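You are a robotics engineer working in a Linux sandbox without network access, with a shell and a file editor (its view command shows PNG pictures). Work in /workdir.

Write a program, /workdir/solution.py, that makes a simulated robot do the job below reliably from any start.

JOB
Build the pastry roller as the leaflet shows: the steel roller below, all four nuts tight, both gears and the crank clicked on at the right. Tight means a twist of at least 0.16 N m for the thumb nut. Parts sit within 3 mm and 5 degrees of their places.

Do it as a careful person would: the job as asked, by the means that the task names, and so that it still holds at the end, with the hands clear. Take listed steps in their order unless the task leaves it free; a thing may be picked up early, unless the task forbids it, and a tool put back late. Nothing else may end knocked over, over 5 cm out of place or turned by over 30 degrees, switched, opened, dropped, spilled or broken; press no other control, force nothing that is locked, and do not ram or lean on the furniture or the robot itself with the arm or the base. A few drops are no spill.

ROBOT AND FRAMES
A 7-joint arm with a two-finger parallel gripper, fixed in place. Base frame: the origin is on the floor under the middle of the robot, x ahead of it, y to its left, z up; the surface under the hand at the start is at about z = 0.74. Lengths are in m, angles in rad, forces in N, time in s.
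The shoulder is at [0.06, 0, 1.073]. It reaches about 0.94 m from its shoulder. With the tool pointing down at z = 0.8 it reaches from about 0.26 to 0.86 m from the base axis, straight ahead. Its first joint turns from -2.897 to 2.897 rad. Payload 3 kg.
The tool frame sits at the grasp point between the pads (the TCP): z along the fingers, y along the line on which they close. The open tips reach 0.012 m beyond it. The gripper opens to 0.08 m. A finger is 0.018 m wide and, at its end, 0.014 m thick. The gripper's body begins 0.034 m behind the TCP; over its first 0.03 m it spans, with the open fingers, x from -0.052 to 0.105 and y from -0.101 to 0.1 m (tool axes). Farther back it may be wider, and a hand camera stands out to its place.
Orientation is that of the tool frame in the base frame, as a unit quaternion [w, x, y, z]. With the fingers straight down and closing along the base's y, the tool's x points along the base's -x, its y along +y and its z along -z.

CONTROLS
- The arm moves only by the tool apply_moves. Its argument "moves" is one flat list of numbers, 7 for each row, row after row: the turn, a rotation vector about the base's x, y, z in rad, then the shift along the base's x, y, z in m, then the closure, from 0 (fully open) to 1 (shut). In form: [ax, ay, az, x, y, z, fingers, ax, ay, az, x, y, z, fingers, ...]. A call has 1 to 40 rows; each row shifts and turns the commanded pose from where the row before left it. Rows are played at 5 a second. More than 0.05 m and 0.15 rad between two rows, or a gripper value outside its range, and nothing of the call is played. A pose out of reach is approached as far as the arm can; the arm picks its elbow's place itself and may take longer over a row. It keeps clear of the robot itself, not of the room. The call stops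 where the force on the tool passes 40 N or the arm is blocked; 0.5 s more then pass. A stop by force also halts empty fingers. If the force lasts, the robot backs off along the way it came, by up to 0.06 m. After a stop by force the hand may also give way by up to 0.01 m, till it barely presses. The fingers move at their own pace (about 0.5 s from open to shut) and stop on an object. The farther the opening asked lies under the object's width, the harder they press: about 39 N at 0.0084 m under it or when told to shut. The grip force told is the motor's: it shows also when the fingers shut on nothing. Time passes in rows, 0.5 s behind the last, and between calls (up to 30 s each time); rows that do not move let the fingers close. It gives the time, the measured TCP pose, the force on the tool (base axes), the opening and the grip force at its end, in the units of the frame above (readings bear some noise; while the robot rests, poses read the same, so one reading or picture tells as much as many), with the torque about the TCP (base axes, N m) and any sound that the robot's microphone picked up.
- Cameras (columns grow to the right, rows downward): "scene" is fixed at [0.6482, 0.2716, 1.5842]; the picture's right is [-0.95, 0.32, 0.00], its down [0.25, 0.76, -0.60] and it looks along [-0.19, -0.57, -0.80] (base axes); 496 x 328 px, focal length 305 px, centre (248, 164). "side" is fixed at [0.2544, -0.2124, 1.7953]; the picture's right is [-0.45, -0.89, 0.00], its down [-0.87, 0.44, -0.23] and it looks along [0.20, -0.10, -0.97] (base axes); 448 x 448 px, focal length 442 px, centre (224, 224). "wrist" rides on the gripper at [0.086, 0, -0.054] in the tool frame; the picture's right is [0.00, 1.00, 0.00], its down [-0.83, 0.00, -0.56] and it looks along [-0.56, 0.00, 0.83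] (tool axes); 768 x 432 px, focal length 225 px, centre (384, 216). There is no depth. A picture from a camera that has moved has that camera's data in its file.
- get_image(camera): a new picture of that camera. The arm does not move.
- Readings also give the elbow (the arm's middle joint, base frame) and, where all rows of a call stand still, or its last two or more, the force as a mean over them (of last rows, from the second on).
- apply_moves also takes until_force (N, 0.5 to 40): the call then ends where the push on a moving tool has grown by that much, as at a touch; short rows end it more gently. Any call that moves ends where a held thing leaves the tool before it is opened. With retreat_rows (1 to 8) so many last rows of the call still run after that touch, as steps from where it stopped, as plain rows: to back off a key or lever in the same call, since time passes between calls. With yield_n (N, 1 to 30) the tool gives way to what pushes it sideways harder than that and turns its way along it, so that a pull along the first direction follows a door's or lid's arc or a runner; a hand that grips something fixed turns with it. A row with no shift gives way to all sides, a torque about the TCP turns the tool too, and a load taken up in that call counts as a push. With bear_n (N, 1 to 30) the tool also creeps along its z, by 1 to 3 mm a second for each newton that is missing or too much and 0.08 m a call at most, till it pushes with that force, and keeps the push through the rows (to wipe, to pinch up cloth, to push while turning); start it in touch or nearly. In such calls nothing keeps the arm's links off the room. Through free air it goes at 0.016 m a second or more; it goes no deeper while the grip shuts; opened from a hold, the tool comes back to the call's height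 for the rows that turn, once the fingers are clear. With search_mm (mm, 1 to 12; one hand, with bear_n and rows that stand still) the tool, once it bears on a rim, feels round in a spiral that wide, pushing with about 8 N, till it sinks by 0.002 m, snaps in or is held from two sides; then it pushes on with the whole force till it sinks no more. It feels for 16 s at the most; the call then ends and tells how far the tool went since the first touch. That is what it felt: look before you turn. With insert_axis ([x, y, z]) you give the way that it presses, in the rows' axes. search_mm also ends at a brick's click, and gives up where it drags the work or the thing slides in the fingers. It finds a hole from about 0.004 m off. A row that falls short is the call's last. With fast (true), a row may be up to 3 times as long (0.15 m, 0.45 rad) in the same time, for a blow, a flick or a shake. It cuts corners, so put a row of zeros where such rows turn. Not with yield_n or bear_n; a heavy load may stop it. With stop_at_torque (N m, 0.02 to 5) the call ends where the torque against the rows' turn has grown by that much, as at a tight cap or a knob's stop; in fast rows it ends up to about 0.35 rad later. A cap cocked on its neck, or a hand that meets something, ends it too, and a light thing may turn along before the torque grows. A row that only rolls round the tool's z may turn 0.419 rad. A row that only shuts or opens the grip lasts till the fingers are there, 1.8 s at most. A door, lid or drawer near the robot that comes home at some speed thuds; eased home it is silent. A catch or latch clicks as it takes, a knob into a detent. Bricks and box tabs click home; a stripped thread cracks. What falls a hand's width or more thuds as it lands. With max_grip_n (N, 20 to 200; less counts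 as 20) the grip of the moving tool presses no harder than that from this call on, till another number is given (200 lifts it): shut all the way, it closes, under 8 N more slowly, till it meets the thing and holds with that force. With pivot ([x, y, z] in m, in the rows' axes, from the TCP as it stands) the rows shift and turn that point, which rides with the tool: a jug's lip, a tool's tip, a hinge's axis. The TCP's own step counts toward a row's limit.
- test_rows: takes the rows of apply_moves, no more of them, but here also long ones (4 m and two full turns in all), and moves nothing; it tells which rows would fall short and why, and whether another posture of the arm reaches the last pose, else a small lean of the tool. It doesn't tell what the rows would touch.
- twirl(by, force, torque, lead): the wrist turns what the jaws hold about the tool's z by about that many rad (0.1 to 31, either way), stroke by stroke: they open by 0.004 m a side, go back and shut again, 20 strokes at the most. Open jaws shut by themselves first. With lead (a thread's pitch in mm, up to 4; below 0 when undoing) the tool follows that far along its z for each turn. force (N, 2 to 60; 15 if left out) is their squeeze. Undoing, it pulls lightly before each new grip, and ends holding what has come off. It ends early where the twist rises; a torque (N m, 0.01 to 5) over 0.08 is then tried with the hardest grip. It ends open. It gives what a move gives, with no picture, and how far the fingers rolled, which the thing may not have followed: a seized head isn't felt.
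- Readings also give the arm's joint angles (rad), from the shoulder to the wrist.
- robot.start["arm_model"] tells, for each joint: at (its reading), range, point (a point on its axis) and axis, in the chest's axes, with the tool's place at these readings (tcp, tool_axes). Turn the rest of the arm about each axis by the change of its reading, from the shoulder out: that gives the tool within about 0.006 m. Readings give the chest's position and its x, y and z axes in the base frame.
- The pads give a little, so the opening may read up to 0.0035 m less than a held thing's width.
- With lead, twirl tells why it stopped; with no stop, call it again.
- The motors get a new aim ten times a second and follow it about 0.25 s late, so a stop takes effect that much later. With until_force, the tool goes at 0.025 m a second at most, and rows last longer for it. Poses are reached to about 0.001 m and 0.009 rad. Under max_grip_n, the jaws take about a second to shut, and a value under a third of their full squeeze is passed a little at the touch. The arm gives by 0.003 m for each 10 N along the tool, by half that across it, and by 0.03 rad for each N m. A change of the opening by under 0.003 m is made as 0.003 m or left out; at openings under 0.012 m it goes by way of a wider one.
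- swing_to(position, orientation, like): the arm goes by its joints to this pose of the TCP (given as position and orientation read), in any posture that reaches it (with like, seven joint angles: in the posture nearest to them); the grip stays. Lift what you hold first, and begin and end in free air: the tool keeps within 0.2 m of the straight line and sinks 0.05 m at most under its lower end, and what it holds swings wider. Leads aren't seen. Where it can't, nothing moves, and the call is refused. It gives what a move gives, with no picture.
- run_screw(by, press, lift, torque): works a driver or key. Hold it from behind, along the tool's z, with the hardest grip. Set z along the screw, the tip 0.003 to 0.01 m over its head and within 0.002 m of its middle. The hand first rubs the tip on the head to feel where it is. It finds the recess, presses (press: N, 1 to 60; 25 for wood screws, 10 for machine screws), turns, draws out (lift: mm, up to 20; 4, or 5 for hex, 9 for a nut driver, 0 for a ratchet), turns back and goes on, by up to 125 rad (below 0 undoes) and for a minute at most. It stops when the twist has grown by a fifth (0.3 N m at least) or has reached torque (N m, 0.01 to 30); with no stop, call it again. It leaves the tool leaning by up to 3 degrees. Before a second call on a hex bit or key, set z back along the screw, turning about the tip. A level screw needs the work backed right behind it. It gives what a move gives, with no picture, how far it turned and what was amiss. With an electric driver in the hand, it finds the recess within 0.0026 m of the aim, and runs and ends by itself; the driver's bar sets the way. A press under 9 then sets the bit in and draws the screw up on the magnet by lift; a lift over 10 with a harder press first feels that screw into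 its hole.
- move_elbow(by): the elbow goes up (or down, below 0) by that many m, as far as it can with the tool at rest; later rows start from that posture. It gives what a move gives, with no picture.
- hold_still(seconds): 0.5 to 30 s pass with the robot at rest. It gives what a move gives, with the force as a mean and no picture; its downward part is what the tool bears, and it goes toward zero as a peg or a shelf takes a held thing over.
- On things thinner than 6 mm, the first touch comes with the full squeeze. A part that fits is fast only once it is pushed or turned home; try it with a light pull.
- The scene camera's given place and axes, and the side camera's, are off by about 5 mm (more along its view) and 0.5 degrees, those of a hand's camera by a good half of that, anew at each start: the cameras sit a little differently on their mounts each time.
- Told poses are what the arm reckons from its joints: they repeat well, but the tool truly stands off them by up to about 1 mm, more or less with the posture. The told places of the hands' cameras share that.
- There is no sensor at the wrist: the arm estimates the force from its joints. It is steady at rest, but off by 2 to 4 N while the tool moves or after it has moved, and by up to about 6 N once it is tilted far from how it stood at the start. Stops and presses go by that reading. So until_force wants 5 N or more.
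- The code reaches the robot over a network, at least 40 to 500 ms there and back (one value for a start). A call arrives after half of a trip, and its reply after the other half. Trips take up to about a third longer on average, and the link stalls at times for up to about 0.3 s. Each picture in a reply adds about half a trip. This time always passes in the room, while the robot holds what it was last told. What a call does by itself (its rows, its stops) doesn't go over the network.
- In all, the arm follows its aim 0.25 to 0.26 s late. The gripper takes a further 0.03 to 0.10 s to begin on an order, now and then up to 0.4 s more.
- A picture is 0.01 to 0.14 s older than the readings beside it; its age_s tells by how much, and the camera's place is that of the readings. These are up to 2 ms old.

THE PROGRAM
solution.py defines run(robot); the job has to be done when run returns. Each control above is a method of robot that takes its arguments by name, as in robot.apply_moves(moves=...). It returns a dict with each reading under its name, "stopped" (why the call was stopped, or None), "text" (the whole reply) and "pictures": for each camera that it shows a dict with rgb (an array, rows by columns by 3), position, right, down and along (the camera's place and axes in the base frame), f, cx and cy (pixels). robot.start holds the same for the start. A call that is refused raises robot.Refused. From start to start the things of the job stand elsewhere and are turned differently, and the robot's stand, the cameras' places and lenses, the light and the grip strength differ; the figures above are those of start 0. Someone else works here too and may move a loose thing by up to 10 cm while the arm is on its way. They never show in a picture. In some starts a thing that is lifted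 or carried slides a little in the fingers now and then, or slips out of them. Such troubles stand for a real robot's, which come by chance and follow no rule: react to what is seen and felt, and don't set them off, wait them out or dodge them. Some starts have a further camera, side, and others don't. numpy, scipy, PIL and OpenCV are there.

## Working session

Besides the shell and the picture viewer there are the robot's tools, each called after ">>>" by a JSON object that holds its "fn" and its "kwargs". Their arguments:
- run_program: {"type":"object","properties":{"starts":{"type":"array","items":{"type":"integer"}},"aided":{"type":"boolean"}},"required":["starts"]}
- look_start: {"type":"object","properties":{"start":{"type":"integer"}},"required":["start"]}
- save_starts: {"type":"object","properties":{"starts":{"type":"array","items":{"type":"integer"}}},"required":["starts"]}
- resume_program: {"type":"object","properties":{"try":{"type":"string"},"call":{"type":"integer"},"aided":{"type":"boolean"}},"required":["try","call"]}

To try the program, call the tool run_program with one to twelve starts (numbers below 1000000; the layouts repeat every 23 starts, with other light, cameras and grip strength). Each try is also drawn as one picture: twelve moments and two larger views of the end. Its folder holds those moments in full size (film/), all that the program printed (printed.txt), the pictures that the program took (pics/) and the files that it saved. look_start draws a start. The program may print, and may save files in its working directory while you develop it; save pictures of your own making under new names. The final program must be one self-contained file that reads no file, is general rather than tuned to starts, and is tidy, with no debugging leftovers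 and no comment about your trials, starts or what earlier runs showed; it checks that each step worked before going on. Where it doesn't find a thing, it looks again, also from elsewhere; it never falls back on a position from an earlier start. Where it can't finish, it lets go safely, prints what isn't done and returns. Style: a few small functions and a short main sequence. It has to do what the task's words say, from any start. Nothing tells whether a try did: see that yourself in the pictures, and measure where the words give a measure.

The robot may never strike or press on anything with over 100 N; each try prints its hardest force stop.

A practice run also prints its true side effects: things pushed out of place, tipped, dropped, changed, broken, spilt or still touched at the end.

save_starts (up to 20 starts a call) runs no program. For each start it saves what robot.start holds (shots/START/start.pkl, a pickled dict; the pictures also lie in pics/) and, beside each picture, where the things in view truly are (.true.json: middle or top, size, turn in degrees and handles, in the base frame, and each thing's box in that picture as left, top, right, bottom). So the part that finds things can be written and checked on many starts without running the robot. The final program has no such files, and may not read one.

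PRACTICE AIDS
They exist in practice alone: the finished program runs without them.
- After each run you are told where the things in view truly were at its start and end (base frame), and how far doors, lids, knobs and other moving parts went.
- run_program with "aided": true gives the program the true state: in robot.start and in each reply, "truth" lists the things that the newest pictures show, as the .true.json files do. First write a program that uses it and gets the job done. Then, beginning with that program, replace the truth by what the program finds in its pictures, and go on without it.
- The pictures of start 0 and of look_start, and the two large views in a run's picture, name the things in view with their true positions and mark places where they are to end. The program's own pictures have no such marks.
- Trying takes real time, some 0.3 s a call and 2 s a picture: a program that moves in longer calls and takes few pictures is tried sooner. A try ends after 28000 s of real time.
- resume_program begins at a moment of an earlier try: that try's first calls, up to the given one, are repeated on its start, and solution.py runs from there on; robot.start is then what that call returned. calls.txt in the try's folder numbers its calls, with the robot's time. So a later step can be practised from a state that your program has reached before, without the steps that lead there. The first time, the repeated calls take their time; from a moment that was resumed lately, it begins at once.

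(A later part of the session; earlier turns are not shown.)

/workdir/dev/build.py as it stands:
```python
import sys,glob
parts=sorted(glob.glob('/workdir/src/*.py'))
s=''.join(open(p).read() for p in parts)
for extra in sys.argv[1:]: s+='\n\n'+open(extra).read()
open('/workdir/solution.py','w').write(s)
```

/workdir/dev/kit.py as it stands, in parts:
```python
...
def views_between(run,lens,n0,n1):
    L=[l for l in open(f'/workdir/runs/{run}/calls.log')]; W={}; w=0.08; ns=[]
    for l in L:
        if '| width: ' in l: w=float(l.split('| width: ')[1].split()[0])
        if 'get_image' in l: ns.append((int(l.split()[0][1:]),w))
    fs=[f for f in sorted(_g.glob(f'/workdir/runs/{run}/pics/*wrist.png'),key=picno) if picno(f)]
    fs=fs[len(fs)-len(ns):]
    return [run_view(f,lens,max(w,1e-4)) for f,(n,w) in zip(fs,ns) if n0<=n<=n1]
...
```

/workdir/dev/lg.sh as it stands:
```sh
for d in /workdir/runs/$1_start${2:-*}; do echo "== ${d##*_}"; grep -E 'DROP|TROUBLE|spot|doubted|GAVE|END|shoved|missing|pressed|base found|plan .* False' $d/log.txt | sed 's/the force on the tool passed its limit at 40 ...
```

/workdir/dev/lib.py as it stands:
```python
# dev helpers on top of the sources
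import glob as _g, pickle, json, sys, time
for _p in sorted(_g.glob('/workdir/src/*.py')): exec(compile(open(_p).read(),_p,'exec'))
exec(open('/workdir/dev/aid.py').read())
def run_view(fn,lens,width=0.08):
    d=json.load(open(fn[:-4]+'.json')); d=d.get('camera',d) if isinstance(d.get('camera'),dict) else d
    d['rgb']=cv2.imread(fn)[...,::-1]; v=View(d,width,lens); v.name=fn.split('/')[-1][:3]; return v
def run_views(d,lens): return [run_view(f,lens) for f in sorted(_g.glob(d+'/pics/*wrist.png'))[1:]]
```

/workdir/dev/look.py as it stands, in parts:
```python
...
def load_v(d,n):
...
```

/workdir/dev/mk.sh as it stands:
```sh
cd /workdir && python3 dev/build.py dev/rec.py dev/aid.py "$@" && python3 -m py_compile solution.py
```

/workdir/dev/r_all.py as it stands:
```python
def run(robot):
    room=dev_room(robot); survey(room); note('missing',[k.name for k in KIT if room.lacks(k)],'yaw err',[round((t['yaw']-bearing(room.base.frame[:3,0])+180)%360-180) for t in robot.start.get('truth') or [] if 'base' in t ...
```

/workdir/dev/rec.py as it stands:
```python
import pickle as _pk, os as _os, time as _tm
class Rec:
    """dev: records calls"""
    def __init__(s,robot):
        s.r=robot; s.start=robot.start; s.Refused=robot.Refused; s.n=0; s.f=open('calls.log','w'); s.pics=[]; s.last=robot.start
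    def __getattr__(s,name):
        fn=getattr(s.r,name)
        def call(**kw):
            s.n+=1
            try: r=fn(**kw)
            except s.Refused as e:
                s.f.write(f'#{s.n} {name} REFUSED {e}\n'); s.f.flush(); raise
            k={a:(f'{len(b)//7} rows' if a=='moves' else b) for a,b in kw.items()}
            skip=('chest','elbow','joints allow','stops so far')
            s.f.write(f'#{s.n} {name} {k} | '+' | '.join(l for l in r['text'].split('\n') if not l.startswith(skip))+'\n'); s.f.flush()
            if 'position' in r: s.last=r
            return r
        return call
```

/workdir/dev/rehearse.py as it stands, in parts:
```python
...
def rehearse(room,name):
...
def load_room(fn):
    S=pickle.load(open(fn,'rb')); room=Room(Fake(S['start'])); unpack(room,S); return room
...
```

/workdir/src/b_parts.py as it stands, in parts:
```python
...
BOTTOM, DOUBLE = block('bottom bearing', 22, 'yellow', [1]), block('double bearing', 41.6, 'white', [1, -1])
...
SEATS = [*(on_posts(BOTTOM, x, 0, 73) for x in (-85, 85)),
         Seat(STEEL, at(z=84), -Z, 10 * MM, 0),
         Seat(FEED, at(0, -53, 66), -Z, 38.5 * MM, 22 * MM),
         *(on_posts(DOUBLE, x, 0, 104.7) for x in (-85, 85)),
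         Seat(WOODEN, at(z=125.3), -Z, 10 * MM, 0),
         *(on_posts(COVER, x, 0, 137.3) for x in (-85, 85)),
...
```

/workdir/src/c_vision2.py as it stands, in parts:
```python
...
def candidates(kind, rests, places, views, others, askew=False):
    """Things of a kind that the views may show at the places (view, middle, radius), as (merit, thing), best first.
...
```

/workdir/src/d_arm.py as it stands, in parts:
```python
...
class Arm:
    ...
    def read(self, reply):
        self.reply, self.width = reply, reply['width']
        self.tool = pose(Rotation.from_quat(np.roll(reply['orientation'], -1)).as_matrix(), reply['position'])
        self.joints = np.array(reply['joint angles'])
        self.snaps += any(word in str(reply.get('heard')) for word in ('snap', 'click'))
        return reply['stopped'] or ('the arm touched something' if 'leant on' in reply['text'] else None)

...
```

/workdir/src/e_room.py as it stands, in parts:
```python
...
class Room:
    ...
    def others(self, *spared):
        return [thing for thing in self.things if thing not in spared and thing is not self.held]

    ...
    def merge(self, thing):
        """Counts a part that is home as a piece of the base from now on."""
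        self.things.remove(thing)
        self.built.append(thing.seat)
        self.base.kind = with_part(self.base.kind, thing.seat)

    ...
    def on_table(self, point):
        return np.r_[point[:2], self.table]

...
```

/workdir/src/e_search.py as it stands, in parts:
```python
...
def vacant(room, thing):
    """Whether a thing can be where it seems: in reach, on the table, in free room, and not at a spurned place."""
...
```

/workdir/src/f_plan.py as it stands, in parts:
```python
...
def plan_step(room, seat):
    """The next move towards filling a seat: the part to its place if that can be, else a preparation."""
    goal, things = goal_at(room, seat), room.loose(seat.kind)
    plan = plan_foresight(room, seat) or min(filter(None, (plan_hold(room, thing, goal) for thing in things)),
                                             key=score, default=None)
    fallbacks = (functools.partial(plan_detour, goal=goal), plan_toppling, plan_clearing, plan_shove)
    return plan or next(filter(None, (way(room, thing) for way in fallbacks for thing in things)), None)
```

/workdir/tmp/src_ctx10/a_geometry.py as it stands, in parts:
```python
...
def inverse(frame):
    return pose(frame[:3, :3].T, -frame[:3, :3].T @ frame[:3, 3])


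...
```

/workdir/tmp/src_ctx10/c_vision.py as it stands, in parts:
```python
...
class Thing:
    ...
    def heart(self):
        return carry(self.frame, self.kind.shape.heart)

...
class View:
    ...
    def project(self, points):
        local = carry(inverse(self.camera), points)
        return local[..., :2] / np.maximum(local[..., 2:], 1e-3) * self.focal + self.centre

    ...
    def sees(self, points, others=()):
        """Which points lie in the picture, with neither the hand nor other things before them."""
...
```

```bash
cd /workdir && python3 dev/build.py >/dev/null; export OMP_NUM_THREADS=1; (timeout 550 python3 dev/rehearse.py runs/045_start150/state_0_81.pkl runs/045_start153/state_0_68.pkl runs/039_start101/state_0_93.pkl runs/039_start104/state_0_211.pkl runs/038_start87/state_0_54.pkl > tmp/rh1.txt 2>&1 &) ; timeout 550 python3 dev/rehearse.py runs/036_start4/state_0_95.pkl runs/045_start152/state_0_131.pkl runs/039_start107/state_0_71.pkl runs/045_start156/state_0_105.pkl runs/039_start94/state_0_101.pkl > tmp/rh2.txt 2>&1; sleep 20; cat tmp/rh1.txt tmp/rh2.txt
```

```text
start150 3.6 4.5 [woode 1.6] 3.0 1.3 1.9 4.4 0.8 1.2 1.4 2.6 2.5 1.3 2.0 1.6 2.1 6.6 1.4 2.8 38s
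start153 4.2 5.7 1.0 0.7 0.8 4.3 1.2 0.7 1.1 1.9 2.2 0.3 0.3 0.3 4.3 9.9 [blue  1.3] 4.1 [crank 4.1] 6.9 31s
start101 1.9 2.0 2.9 3.7 1.2 1.0 3.0 1.2 2.0 2.0 1.8 0.6 2.2 1.6 5.1 6.9 1.7 2.8 41s
start104 3.7 4.4 [woode 1.6] 3.0 1.3 1.9 4.4 0.8 1.2 1.4 2.7 2.5 1.3 2.0 1.6 2.1 6.6 1.4 2.5 34s
start87 1.5 3.5 2.1 2.9 1.4 1.6 1.7 0.8 0.8 1.5 1.7 0.4 1.0 1.1 1.5 7.1 1.4 2.3 22s
start4 1.4 2.4 1.6 0.9 0.7 1.4 1.8 0.8 1.5 2.3 2.6 0.3 0.4 0.9 1.0 5.1 2.3 1.8 20s
start152 1.5 4.1 1.6 [woode 2.4] [feed  4.0] 5.4 0.7 4.1 1.6 0.8 1.2 1.6 2.1 0.9 0.9 1.5 1.7 4.3 1.5 1.1 28s
start107 4.3 5.7 1.0 0.8 0.8 4.2 1.2 0.7 1.1 2.0 2.3 0.3 0.3 0.4 4.3 9.9 [blue  1.3] 4.0 [crank 4.1] 6.9 26s
start156 1.5 3.3 2.2 2.9 1.4 1.9 1.7 0.8 0.8 1.5 1.7 0.4 1.0 1.1 1.5 7.1 1.4 2.3 20s
Traceback (most recent call last):
  File "/workdir/dev/rehearse.py", line 24, in <module>
    for fn in sys.argv[1:]: rehearse(load_room(fn),fn.split('/')[1][4:])
                            ~~~~~~~~^^^^^^^^^^^^^^^^^^^^^^^^^^^^^^^^^^^^
  File "/workdir/dev/rehearse.py", line 16, in rehearse
    plan.thing.frame=shift(0*Z)@plan.place.tool@inverse(plan.hold.frame)
                                                        ^^^^^^^^^^^^^^^
AttributeError: 'NoneType' object has no attribute 'frame'
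```

```bash
cd /workdir && sh dev/lg.sh 039 94; sh dev/lg.sh 033 2; cat > tmp/t120.py <<'E'
import sys
exec(open('/workdir/dev/rehearse.py').read().split("if __name__")[0])
room=load_room(sys.argv[1])
for seat in SEATS:
    for k in range(5):
        plan=plan_step(room,seat)
        print(seat.kind.name, plan and plan.thing.kind.name, plan and round(plan.cost,1), plan and bool(plan.hold), plan and plan.thing.heart.round(3), plan and plan.thing.frame[2,:3].round(2))
        if not plan or not plan.hold: sys.exit()
        plan.thing.frame=plan.place.tool@inverse(plan.hold.frame)
        if plan.goal.seat:
            plan.thing.seat=seat; room.merge(plan.thing); break
E
OMP_NUM_THREADS=1 timeout 300 python3 tmp/t120.py runs/039_start94/state_0_101.pkl
```

```text
== start94
#88 spot feed table 0.62 [71. -3. 76.] [ 0. -0. 1.] err 671 [1]
#101 missing ['double', 'bearing cover'] yaw err [0] [0.1 0.2 0. 1.5 2.1 1.1] 
#113 T bottom slipped out [3]
#139 spot bottom 0.83 [59. 42. 75.] [-0. -0. 1.] err 1 [4]
#169 DROP bottom 0.21 
#170 T bottom slipped out [12]
#196 spot bottom 0.76 [58. 34. 75.] [-1. -0. 0.] err 1 [13]
#209 spot bottom 0.73 [58. 34. 75.] [-1. 0. -0.] err 1 [14]
#209 plan bottom False 4.0 [-52. 91. -91. -8. 33.  0.] 
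#253 plan wooden roller False 3.0 [180.  0.  0.  0.  0.  0.] 
#293 plan feed table False 3.7 [-119. 119.  16.  56. -18.  53.] 
#298 T feed table is not as it was [32]
#323 spot feed table 0.62 [71. -4. 75.] [0. 0.1 1. ] err 676 [33]
#332 T grip on the feed table failed [34]
#358 spot feed table 0.61 [72. -4. 75.] [-0. -0.1 1. ] err 680 [35]
#359 T feed table cannot be gripped [36]
#385 spot feed table 0.59 [71. -4. 77.] [-0. -0. 1.] err 673 [37]
#393 T grip on the feed table failed [38]
#432 spot feed table 0.5 [68. 8. 82.] [-0. -0.2 1. ] err 563 [39]
#445 spot feed table 0.57 [71. 8. 79.] [ 0.2 -0.1 1. ] err 568 [40]
#454 T grip on the feed table failed [41]
#479 spot feed table 0.61 [71. 8. 82.] [ 0. -0.5 0.9] err 583 [42]
#488 T grip on the feed table failed [43]
#513 spot feed table 0.6 [71. 8. 82.] [ 0. -0.5 0.9] err 583 [44]
#523 T grip on the feed table failed [45]
#550 spot feed table 0.59 [71. 8. 82.] [ 0. -0.5 0.9] err 583 [46]
#559 T grip on the feed table failed [47]
#559 GAVE UP the grip on the feed table failed 
== start2
#112 missing ['feed table', 'double', 'bearing cover'] 
#117 T bottom is not as it was [1]
#138 DROP bottom 0.43 
#139 T bottom slipped out [4]
#175 T bottom slipped out [9]
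#200 plan bottom False 13.1 [-76. 58. -58. -9. -2.  0.] 
#207 T grip on the bottom failed [13]
#219 plan bottom False 3.8 [-62. -80. 80.  8. 15.  0.] 
#255 plan bottom False 13.1 [-62. -80. 80.  9.  2.  0.] 
#262 T grip on the bottom failed [23]
#274 plan bottom False 13.1 [-76. 58. -58. -9. -2.  0.] 
#281 T grip on the bottom failed [25]
#293 plan bottom False 13.1 [-62. -80. 80.  9.  2.  0.] 
#300 T grip on the bottom failed [27]
#312 plan bottom False 13.1 [-62. -80. 80.  9.  2.  0.] 
#319 T grip on the bottom failed [29]
#331 plan bottom False 13.1 [-76. 58. -58. -9. -2.  0.] 
#357 DROP bottom 0.28 
#358 T bottom slipped out [34]
#546 DROP feed table 0.09 
#547 T feed table slipped out [50]
#670 doubted cover 
#750 T grip on the double failed [61]
#875 shoved [-3.2 -1.1 0.6] [-5.6, -2.6, 1.8] None 
#888 plan wooden roller False 9.3 [ 90.  0.  0. -48.  3.  0.] 
#912 DROP wooden roller 0.52 
#913 T wooden roller slipped out [78]
#1011 DROP cross bar 0.18 
#1012 T cross bar slipped out [101]
#1054 DROP cross bar 0.42 
#1055 T cross bar slipped out [110]
#1132 DROP thumb nut 0.49 
#1133 T thumb nut slipped out [128]
#1233 DROP yellow gear 0.87 
#1234 T yellow gear slipped out [154]
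#1311 DROP crank 0.99 
#1312 T crank slipped out [171]
#1356 END [181]
bottom bearing bottom bearing 1.9 True [0.59 0.45 0.75] [-0. -0.  1.]
bottom bearing bottom bearing 2.7 True [0.55 0.32 0.75] [ 0. -0.  1.]
steel roller steel roller 3.3 True [0.32 0.14 0.77] [-0. -0. -1.]
feed table feed table 3.7 True [ 0.71 -0.04  0.76] [ 0. -0.  1.]
feed table feed table 4.8 True [0.56 0.36 0.77] [ 0.   -0.96  0.26]
double bearing double bearing 5.5 True [0.63 0.18 0.76] [-0. -0.  1.]
double bearing None None None None None
```

```bash
cd /workdir && sh dev/lg.sh 045 151 140; sed -n 1,60p runs/045_start151/log.txt | cut -c1-150; cat dev/kit.py; cat tmp/t53.py
```

```text
== start151
#76 missing [] yaw err [0] [-0.  0.2 0.  1.9 0.5 -1.3] 
#109 T bottom slipped out [8]
#135 spot bottom 0.64 [66. 20. 75.] [-1. 0. -0.] err 1 [9]
#148 spot bottom 0.65 [66. 20. 75.] [-1. 0. -0.] err 1 [10]
#148 doubted thumb nut 
#148 plan bottom False 3.9 [76. 58. 58. -8. 15. 0.] 
#156 T grip on the bottom failed [11]
#261 spot bottom 0.7 [69. 27. 75.] [-1.  0. -0.2] err 2 [12]
#274 spot bottom 0.7 [68. 27. 75.] [-1. -0. -0.] err 1 [13]
#274 plan bottom False 4.0 [76. 58. 58. -8. 15. 0.] 
#320 plan wooden roller False 1.8 [180.  0.  0.  0.  0.  0.] 
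#996 T thumb nut is not to be seen [105]
#996 GAVE UP the thumb nut is not to be seen 
#76 missing [] yaw err [0] [-0.  0.2 0.  1.9 0.5 -1.3] 
#76 SEAT 0 bottom bearing cpu 0 wall 0 rss 318 
#76 plan bottom bearing True 1.8 [ 127. -127.  0.  0.  0.  6.] 
#81 relook 0.96 [-0. -0.  0.1 0.6 -0.9 0.1] 
#83 grip None -0.2 
#85 sight 1.0 1.0 [ 0. -0.2 0.  0.8 0.  0.1] [1]
#89 sight 0.96 0.99 [-0. -0.2 0. -0.5 -0. -1.2] [2]
#89 base 0.82 0.82 [0. 0.1 0.1 0.4] [0. 0.1 0.1 0.3] 
#91 sight 0.97 0.99 [ 0.  0. -0.  0.3 0. -0.3] [3]
#93 sight 1.0 0.99 [-0.  0.1 0.  0.2 0. -0.1] [4]
#95 sight 0.94 0.92 [ 0.  0.1 0.1 0.1 -0. -0.1] [5]
#95 went 51.5 51.6 [-1.2, 0.3, -0.5] 0 
#98 inspect 0.96 [-0.  0.4 0.2 0.5 -0.1 -0. ] [6]
#98 TRUE [-0.1 -0. -0.1] 
#98 SEAT 1 bottom bearing cpu 3 wall 42 rss 318 
#98 plan bottom bearing True 2.3 [-119. -119. -16.  0.  0.  6.] 
#102 relook 0.91 [-0.  0.  0.2 -0.1 -0.1 -0.1] 
#104 grip None -0.2 
#106 sight 0.76 0.87 [ 0.  0.7 0.1 1.2 0.1 -1.3] [7]
#109 TROUBLE the bottom bearing slipped out [8]
#122 base 0.81 0.81 [ 0. -0.3 -0.1 -0.4] [ 0. -0.3 -0.1 -0.4] 
#135 spot bottom bearing 0.64 [66. 20. 75.] [-1. 0. -0.] err 1 [9]
#148 spot bottom bearing 0.65 [66. 20. 75.] [-1. 0. -0.] err 1 [10]
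#148 doubted thumb nut 
#148 plan bottom bearing False 3.9 [76. 58. 58. -8. 15. 0.] 
#152 relook 0.21 [ 3.6 -0.  0.1 -0.1 -15.1  3.1] 
#154 grip None -22.0 
#156 TROUBLE the grip on the bottom bearing failed [11]
#170 base 0.82 0.82 [-0.  0. -0.1 -0. ] [-0.  0. -0.1 -0. ] 
#261 spot bottom bearing 0.7 [69. 27. 75.] [-1.  0. -0.2] err 2 [12]
#274 spot bottom bearing 0.7 [68. 27. 75.] [-1. -0. -0.] err 1 [13]
#274 plan bottom bearing False 4.0 [76. 58. 58. -8. 15. 0.] 
#279 relook 1.0 [ 0. -0. -0.  0.1 -0.9 0.6] 
#281 grip None -0.2 
#283 sight 1.0 1.0 [0. 0.1 0. 0.1 0. 0.1] [14]
#289 sight 0.78 0.95 [ 0.  0. -0.  0.2 -0.1 -0.1] [15]
#292 plan bottom bearing True 4.7 [ 91. -91. 52.  0. 15.  6.] 
#300 relook 0.93 [-0. -0.3 0. -1.2 0.2 -0.2] 
#302 grip None -0.2 
#304 sight 0.97 0.97 [-0.1 -0.1 0.1 -0.3 0.  0.1] [16]
#311 sight 0.73 0.8 [-0.2 1.6 0.1 -1.2 -0.  1.1] [17]
#311 base 0.92 0.92 [ 0.1 0.1 -0.3 0.1] [ 0.1 0. -0.2 0.1] 
#313 sight 0.74 0.76 [ 0. -0. 0. -0. 0. -0.] [18]
#315 sight 0.69 0.73 [-0. -0. 0. -0. 0. 0.] [19]
#317 sight 0.84 0.83 [-0.  0.1 -0.  0.1 -0.1 -0. ] [20]
#317 went 33.2 33.4 [0.9, 0.7, 0.1] 0 
#320 inspect 0.97 [ 0.4 -0.2 0.3 -0.2 -0.1 1.2] [21]
#320 TRUE [-0.9 0.7 -0.1] 
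#320 SEAT 2 steel roller cpu 102 wall 438 rss 318 
#320 plan wooden roller False 1.8 [180.  0.  0.  0.  0.  0.] 
#326 relook 0.68 [ 0.  0.  0.1 -0.2 -0.1 -0. ] 
#328 grip None -0.7 
#330 sight 0.56 0.58 [ 0.  0.4 -0.1 0.7 0.1 0.2] [22]
#335 sight 0.57 0.56 [-0.  0.1 0.  0.1 0.  0.1] [23]
#338 plan steel roller True 2.6 [178.  0. -23.  0.  0.  0.] 
#343 relook 0.64 [-0. -0.1 -0.1 -1.5 0.5 0.3] 
#345 grip None -0.4 
#347 sight 0.69 0.68 [-0.  0.3 -0.1 -0.4 0.  0.3] [24]
#351 sight 0.72 0.72 [ 0. -0.6 0.2 -0.2 -0. -0.5] [25]
#351 base 0.65 0.65 [-0.  0.1 0.4 -0.3] [-0.1 0.1 0.5 -0.3] 
exec(open('/workdir/dev/look.py').read().replace("__name__=='__main__':\n    ims","False:\n    ims"))
def fix(room):
    for t in room.things: t.frame=pose(Rotation.from_matrix(t.frame[:3,:3]).as_matrix(),t.frame[:3,3])
    return room
def state(run,tag): return fix(load_room(_g.glob(f'/workdir/runs/{run}/state_{tag}_*')[0]))
def chain(room,seat):
    for k in range(5):
        t0=time.time(); plan=plan_step(room,seat)
        if not plan: print('NONE',f'{time.time()-t0:.0f}s'); return False
        plan.thing.frame=plan.place.tool@inverse(plan.hold.frame)
        print(plan.thing.kind.name,bool(plan.goal.seat),round(plan.cost,1),rel(np.eye(4),plan.hold.frame).round(0),plan.thing.frame[2,:3].round(1),f'{time.time()-t0:.0f}s',flush=True)
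        if plan.goal.seat: return True
def truth_things(s):
    T={}
    for f in _g.glob(f'/workdir/shots/{s}/pics/*.true.json'):
        for t in json.load(open(f))['things']: T[(t['name'],tuple(np.round(t['centre'],2)))]=t
    return list(T.values())
def middle(th):
    sh=th.kind.shape; return carry(th.frame,(sh.low.min(0)+sh.high.max(0))/2)
def compare(room,s):
    T=truth_things(s%23); out=[]
    for th in room.things:
        c=[np.array(t['centre']) for t in T if t['name']==th.kind.name]
        if len(c)==KIT[th.kind]>0:
            d=min(np.linalg.norm(x-middle(th)) for x in c)
            if d>0.005: out.append(f'{th.kind.name} {d*1000:.0f}mm {middle(th).round(2)}')
    return out,[k.name for k in KIT if room.lacks(k)],[t.kind.name for t in room.things if t.kind is LEAFLET]
def survey_views(run,room):
    n=int(_g.glob(f'/workdir/runs/{run}/state_0_*')[0].split('_')[-1][:-4])
    k=sum(1 for l in open(f'/workdir/runs/{run}/calls.log') if 'get_image' in l and int(l.split()[0][1:])<=n)
    fs=[f for f in sorted(_g.glob(f'/workdir/runs/{run}/pics/*wrist.png'),key=picno) if not f.split('/')[-1].startswith('000')][:k]
    return [run_view(f,room.lens) for f in fs]
def views_between(run,lens,n0,n1):
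    L=[l for l in open(f'/workdir/runs/{run}/calls.log')]; W={}; w=0.08; ns=[]
    for l in L:
        if '| width: ' in l: w=float(l.split('| width: ')[1].split()[0])
        if 'get_image' in l: ns.append((int(l.split()[0][1:]),w))
    fs=[f for f in sorted(_g.glob(f'/workdir/runs/{run}/pics/*wrist.png'),key=picno) if picno(f)]
    fs=fs[len(fs)-len(ns):]
    return [run_view(f,lens,max(w,1e-4)) for f,(n,w) in zip(fs,ns) if n0<=n<=n1]
def top(room,th,size=480,half=0.25,hands=()):
    im=np.full((size,size,3),235,np.uint8); c=th.heart[:2]; k=size/(2*half)
    P=[(t.skin,t is th) for t in room.things]+[(carry(h,hand(20).skin),2) for h in hands]
    pts=np.vstack([np.c_[p,np.full(len(p),f)] for p,f in P]); pts=pts[np.argsort(pts[:,2]+10*(pts[:,3]==1))]
    for x,y,z,f in pts:
        u,v=int(size/2-(y-c[1])*k),int(size/2-(x-c[0])*k); g=int(np.clip((z-0.74)/0.25,0,1)*255)
        cv2.circle(im,(u,v),2,(255,0,0) if f==1 else (255,160,0) if f==2 else (0,g,255-g),-1)
    s=room.arm.model.shoulder[:2]-c; s=s/np.linalg.norm(s)*60; cv2.arrowedLine(im,(70,70),(int(70-s[1]),int(70-s[0])),(0,0,0),2)
    return im
def quiet_chain(room,seat):
    out=[]
    for k in range(6):
        plan=plan_step(room,seat)
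        if not plan: return out+['NONE']
        th=plan.thing
        if not plan.hold: th.frame=plan.place.tool@inverse(plan.pick.tool)@th.frame; out.append('drag%.0f'%(1000*apart(plan.pick.tool,plan.place.tool)[0])); continue
        th.frame=plan.place.tool@inverse(plan.hold.frame); out.append(f'{th.kind.name[:4]}{plan.cost:.0f}')
        if plan.goal.seat: return out
        c=((th.frame@th.kind.twins)[:,2,:3]@np.array(th.kind.lies)[:,2,:3].T).max(0)
        if c.max()<0.99: th.frame=shift(room.on_table(th.heart))@th.kind.lies[c.argmax()]; out.append('tips')
    return out+['LOOP']
exec(open('/workdir/dev/kit.py').read())
run,vn,n0,n1=sys.argv[1],int(sys.argv[2]),int(sys.argv[3]),int(sys.argv[4])
room,v,ex=load_v('/workdir/runs/'+run,vn)
V=views_between(run,room.lens,n0,n1)[:12]
ims=[]
for v in V:
    im=(255*(np.clip(v.image,0,255)/255.)**0.75).astype(np.uint8).copy()
    if len(sys.argv)>5:
        p=v.project(np.array([[float(x) for x in sys.argv[5:8]]]))[0]; cv2.circle(im,tuple(np.clip(p,-99,999).astype(int)),28,(255,0,255),1)
    ims.append(cv2.resize(im[::-1,::-1][:,60:708],None,fx=0.75,fy=0.75,interpolation=cv2.INTER_AREA))
save(ims,cols=3)
```

```bash
cd /workdir && cat dev/look.py | head -40; cat > tmp/t121.py <<'E'
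exec(open('/workdir/dev/kit.py').read())
run='045_start151'
room,v,ex=load_v('/workdir/runs/'+run,11)
print([(t.kind.name,t.heart.round(2)) for t in room.things if np.linalg.norm(t.heart[:2]-[0.68,0.27])<0.3])
for n0,n1 in ((171,185),(186,198),(199,212),(213,226),(227,240),(241,252)):
    V=views_between(run,room.lens,n0,n1)
    print(n0,n1,len(V),[v.project(np.array([[0.68,0.27,0.75]]))[0].round() for v in V],[v.sees(np.array([[0.68,0.27,0.75]]),room.others())[0] for v in V])
    pl=[(v,room.on_table(np.array([0.66,0.2,0]))+up*Z,0.16) for v in V for up in (0,0.012)]
    c=candidates(BOTTOM,BOTTOM.postures,pl,V,room.others(),askew=True)
    print([(round(m,2),t.heart.round(2),vacant(room,t)) for m,t in c[:4]])
E
OMP_NUM_THREADS=1 timeout 500 python3 tmp/t121.py; grep -n 'get_image' runs/045_start151/calls.log | awk '{print $1}' | tr '\n' ' ' | cut -c1-1200
```

```text
exec(open('/workdir/dev/rehearse.py').read().replace("__name__=='__main__'","False"))
def note(*a,**k): print(*a)
def picno(f): return int(f.split('/')[-1].split('_')[0])
def load_v(d,n):
    D=pickle.load(open(f'{d}/v{n}.pkl','rb')); S=D['state']; room=Room(Fake(S['start'])); unpack(room,S)
    fs=sorted(_g.glob(d+'/pics/*wrist.png'),key=picno); 
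    if len(fs)>1 and fs[0].split('/')[-1].startswith('000'): fs=fs[1:]
    v=None
    for f in fs[max(0,D['pic']-8):D['pic']+1]:
        j=json.load(open(f[:-4]+'.json')); j=j.get('camera',j) if isinstance(j.get('camera'),dict) else j
        if np.allclose(j['position'],D['told'][:3,3],atol=1e-7): v=run_view(f,S['lens'],D['width']); v.file=f
    room.arm.tool=room.arm.aim=v.tool; room.arm.width=D['width']; room.arm.joints=D.get('joints',room.arm.model.posture(v.tool))
    return room,v,[Thing(ALLK[k],f) for k,f in D['extra']]
if __name__=='__main__':
    ims=[]
    for a in sys.argv[1:]:
        d,n=a.split(':'); room,v,ex=load_v(_g.glob('/workdir/runs/'+d)[0],n)
        th=ex or ([room.held] if room.held else [])
        ims.append(draw(v,th+[t for t in room.things if t not in th and t.kind is not LEAFLET and not (ex and t.seat and t.kind is ex[0].kind and np.linalg.norm(t.heart-ex[0].heart)<0.05)],zoom=[0] if th else None,size=480))
    save(ims,cols=min(3,len(ims)))
[('base', array([0.47, 0.3 , 0.75])), ('leaflet', array([0.72, 0.41, 0.87])), ('thumb nut', array([0.61, 0.12, 0.75])), ('crank', array([0.78, 0.17, 0.75])), ('thumb nut', array([0.55, 0.07, 0.75])), ('wooden roller', array([0.41, 0.2 , 0.77])), ('yellow gear', array([ 0.61, -0.01,  0.77])), ('stand', array([0.41, 0.2 , 0.74])), ('stand', array([ 0.61, -0.01,  0.74]))]
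171 185 3 [array([452., 236.]), array([404., 270.]), array([344., 269.])] [np.True_, np.True_, np.False_]
[(np.float64(0.69), array([0.68, 0.27, 0.75]), True), (np.float64(0.69), array([0.68, 0.27, 0.75]), True), (np.float64(0.69), array([0.68, 0.27, 0.75]), True), (np.float64(0.69), array([0.68, 0.27, 0.75]), True)]
186 198 3 [array([389., 306.]), array([302., 269.]), array([257., 189.])] [np.True_, np.True_, np.True_]
[(np.float64(0.7), array([0.68, 0.27, 0.75]), True), (np.float64(0.7), array([0.68, 0.27, 0.75]), True), (np.float64(0.7), array([0.68, 0.27, 0.75]), True), (np.float64(0.7), array([0.68, 0.27, 0.75]), True)]
199 212 3 [array([328., 253.]), array([313., 200.]), array([351., 153.])] [np.True_, np.True_, np.True_]
[(np.float64(0.7), array([0.68, 0.27, 0.75]), True), (np.float64(0.69), array([0.68, 0.27, 0.75]), True), (np.float64(0.69), array([0.68, 0.27, 0.75]), True), (np.float64(0.54), array([0.69, 0.26, 0.75]), True)]
213 226 3 [array([423., 370.]), array([290., 340.]), array([183., 235.])] [np.False_, np.False_, np.True_]
[(np.float32(0.65), array([0.69, 0.27, 0.75]), True), (np.float32(0.65), array([0.69, 0.27, 0.75]), True), (np.float32(0.65), array([0.68, 0.27, 0.75]), True), (np.float32(0.65), array([0.69, 0.27, 0.75]), True)]
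227 240 4 [array([616., 182.]), array([522., 331.]), array([379., 392.]), array([449.,  91.])] [np.True_, np.True_, np.False_, np.True_]
[(np.float32(0.74), array([0.68, 0.27, 0.75]), True), (np.float32(0.74), array([0.68, 0.27, 0.75]), True), (np.float32(0.74), array([0.68, 0.27, 0.75]), True), (np.float32(0.74), array([0.68, 0.27, 0.75]), True)]
241 252 2 [array([511., 190.]), array([475., 285.])] [np.True_, np.True_]
[(np.float32(0.68), array([0.68, 0.27, 0.75]), True), (np.float32(0.67), array([0.68, 0.27, 0.75]), True), (np.float32(0.67), array([0.68, 0.27, 0.75]), True), (np.float32(0.66), array([0.68, 0.27, 0.75]), True)]
5:#5 9:#9 13:#13 17:#17 21:#21 26:#26 31:#31 36:#36 41:#41 46:#46 51:#51 56:#56 61:#61 67:#67 72:#72 76:#76 81:#81 85:#85 89:#89 91:#91 93:#93 95:#95 98:#98 102:#102 106:#106 109:#109 114:#114 118:#118 122:#122 127:#127 131:#131 135:#135 140:#140 144:#144 148:#148 152:#152 156:#156 162:#162 166:#166 170:#170 175:#175 179:#179 183:#183 188:#188 192:#192 196:#196 201:#201 205:#205 209:#209 214:#214 218:#218 222:#222 227:#227 231:#231 235:#235 240:#240 244:#244 248:#248 253:#253 257:#257 261:#261 266:#266 270:#270 274:#274 279:#279 283:#283 289:#289 300:#300 304:#304 311:#311 313:#313 315:#315 317:#317 320:#320 326:#326 330:#330 335:#335 343:#343 347:#347 351:#351 353:#353 355:#355 357:#357 360:#360 365:#365 369:#369 374:#374 376:#376 378:#378 380:#380 383:#383 388:#388 392:#392 396:#396 401:#401 405:#405 409:#409 414:#414 418:#418 422:#422 427:#427 431:#431 435:#435 439:#439 443:#443 448:#448 450:#450 452:#452 454:#454 457:#457 461:#461 465:#465 469:#469 471:#471 473:#473 475:#475 478:#478 483:#483 487:#487 491:#491 493:#493 495:#495 497:#497 500:#500 505:#505 509:#509 513:#513 515:#515 517:#517 519:#519 522:#522 527:#527 531:#531 536:#536 538:#538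 540:#540 542:#542 545:#545 549:#549
```

```bash
cd /workdir && for r in 029 030 036 038 039 040 041 045; do for d in runs/${r}_start*; do n=$(grep -c 'slipped out' $d/printed.txt 2>/dev/null); l=$(cat $d/log.txt 2>/dev/null | grep -c DROP); echo "${d#runs/} slips=$n forced=$l $(grep -E 'slipped|moved|not as it' $d/printed.txt | sed 's/.*: the //; s/ bearing//' | tr '\n' ';' | cut -c1-110) $(cat $d/log.txt $d/printed.txt 2>/dev/null | grep -E 'GAVE|Stopped' | head -1| cut -c1-50)"; done; done | grep -v 'forced=[1-9]' | sed 's/forced=0//'; sed -n 104,110p runs/045_start151/calls.log | cut -c1-400
```

```text
029_start0 slips=0   #852 GAVE UP the crank cannot be gripped 
029_start10 slips=0  thumb nut has moved;thumb nut has moved;thumb nut: swing_to was refused: it found no way there; nothing moved; #730 GAVE UP swing_to was refused: it found no way
029_start3 slips=2  wooden roller is not as it was;bearing cover slipped out;bearing cover has moved;bearing cover has moved;beari #874 GAVE UP the bearing cover is not fitted 
029_start5 slips=0  steel roller has moved;wooden roller is not as it was; #616 GAVE UP the crank cannot be gripped 
029_start7 slips=0  steel roller is not as it was;yellow gear is not as it was; #677 GAVE UP the crank cannot be gripped 
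029_start8 slips=2  bottom is not as it was;feed table slipped out;double is not as it was;yellow gear slipped out; #659 GAVE UP the yellow gear cannot be gripped 
030_start1 slips=0   
030_start11 slips=0   
030_start12 slips=1  thumb nut slipped out; #510 GAVE UP the thumb nut cannot be gripped 
030_start13 slips=2  feed table slipped out;feed table slipped out; #437 GAVE UP the feed table cannot be gripped 
030_start14 slips=2  bearing cover slipped out;bearing cover slipped out; 
030_start15 slips=1  feed table is not as it was;double slipped out; 
030_start2 slips=0  bottom is not as it was; #360 GAVE UP the wooden roller cannot be gripped 
030_start4 slips=1  feed table is not as it was;double slipped out; 
030_start9 slips=0   
038_start69 slips=0   
038_start72 slips=1  thumb nut slipped out; 
038_start74 slips=0   
038_start75 slips=1  double slipped out; 
038_start76 slips=0   
038_start77 slips=0   
038_start79 slips=0   
038_start85 slips=0   
038_start86 slips=0   
038_start87 slips=0   
038_start88 slips=0   
038_start89 slips=0  steel roller is not as it was; 
040_start117 slips=0   
040_start119 slips=0   
040_start124 slips=0   
040_start127 slips=0  bottom is not as it was;wooden roller has moved; 
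040_start129 slips=0   
040_start130 slips=0   
040_start131 slips=3  bottom slipped out;bottom slipped out;double slipped out;bearing cover is not as it was; 
040_start133 slips=0  crank is not as it was; 
045_start150 slips=0  yellow gear is not as it was; 
045_start151 slips=1  bottom slipped out; #996 GAVE UP the thumb nut is not to be seen 
045_start152 slips=0   
045_start153 slips=0   
045_start154 slips=0  bottom is not as it was; 
045_start155 slips=0   
045_start156 slips=0  feed table is not as it was; #1328 GAVE UP the feed table is not to be seen 
045_start157 slips=0  yellow gear has moved;yellow gear is not as it was; 
#104 apply_moves {'moves': '7 rows'} | t: 183.2 | position: [0.6371, 0.2564, 0.7581] | orientation: [-0.119, -0.411, 0.902, -0.054] | force: [-1.0, 0.7, 0.6] | mean force: [-1.24, 0.44, 0.85] | torque: [0.03, -0.01, 0.08] | width: 0.0158 | finger_force: 41.7 | joint angles: [0.442, 0.831, 0.0, 1.628, -0.131, 0.929, -0.323]
#105 apply_moves {'moves': '4 rows'} | t: 184.8 | position: [0.6376, 0.2567, 0.8022] | orientation: [-0.12, -0.411, 0.902, -0.054] | force: [-0.6, -1.1, -2.0] | torque: [0.29, -0.11, -0.1] | width: 0.0158 | finger_force: 42.3 | joint angles: [0.438, 0.744, 0.005, 1.651, -0.129, 0.991, -0.328]
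#106 get_image {'camera': 'wrist'} | taken
#107 apply_moves {'moves': '4 rows'} | t: 187.0 | position: [0.6383, 0.2563, 0.9233] | orientation: [-0.12, -0.411, 0.902, -0.054] | force: [-0.3, -0.3, -2.3] | torque: [0.06, 0.13, 0.02] | width: 0.0158 | finger_force: 42.2 | joint angles: [0.431, 0.55, 0.017, 1.637, -0.12, 1.201, -0.351]
#108 swing_to {'position': [0.5369801007856156, 0.2468728906289489, 0.9599636736594859], 'like': [0.4994539067713683, 0.24272868550033688, 0.0032424987354290604, 2.0088830287693735, -0.08685857172751195, 1.1576262100644066, -0.2373022785726478], 'orientation': [-0.12722546611010127, -0.3791422529351155, 0.9149583019693278, -0.054001282112157115]} | t: 188.8 | position: [0.546, 0.2483, 0.9587] | or
#109 get_image {'camera': 'wrist'} | taken
#110 apply_moves {'moves': '1 rows'} | t: 190.4 | position: [0.5458, 0.2481, 0.959] | orientation: [-0.122, -0.382, 0.914, -0.056] | force: [0.6, 0.2, 1.5] | torque: [0.03, 0.07, -0.08] | width: 0.0 | finger_force: 32.6 | joint angles: [0.461, 0.26, 0.04, 1.986, -0.105, 1.152, -0.236]
```

```bash
cd /workdir && cp -r src tmp/src_ctx11 && sh dev/mk.sh dev/full.py dev/r_all.py
```

```text
(no output)
```

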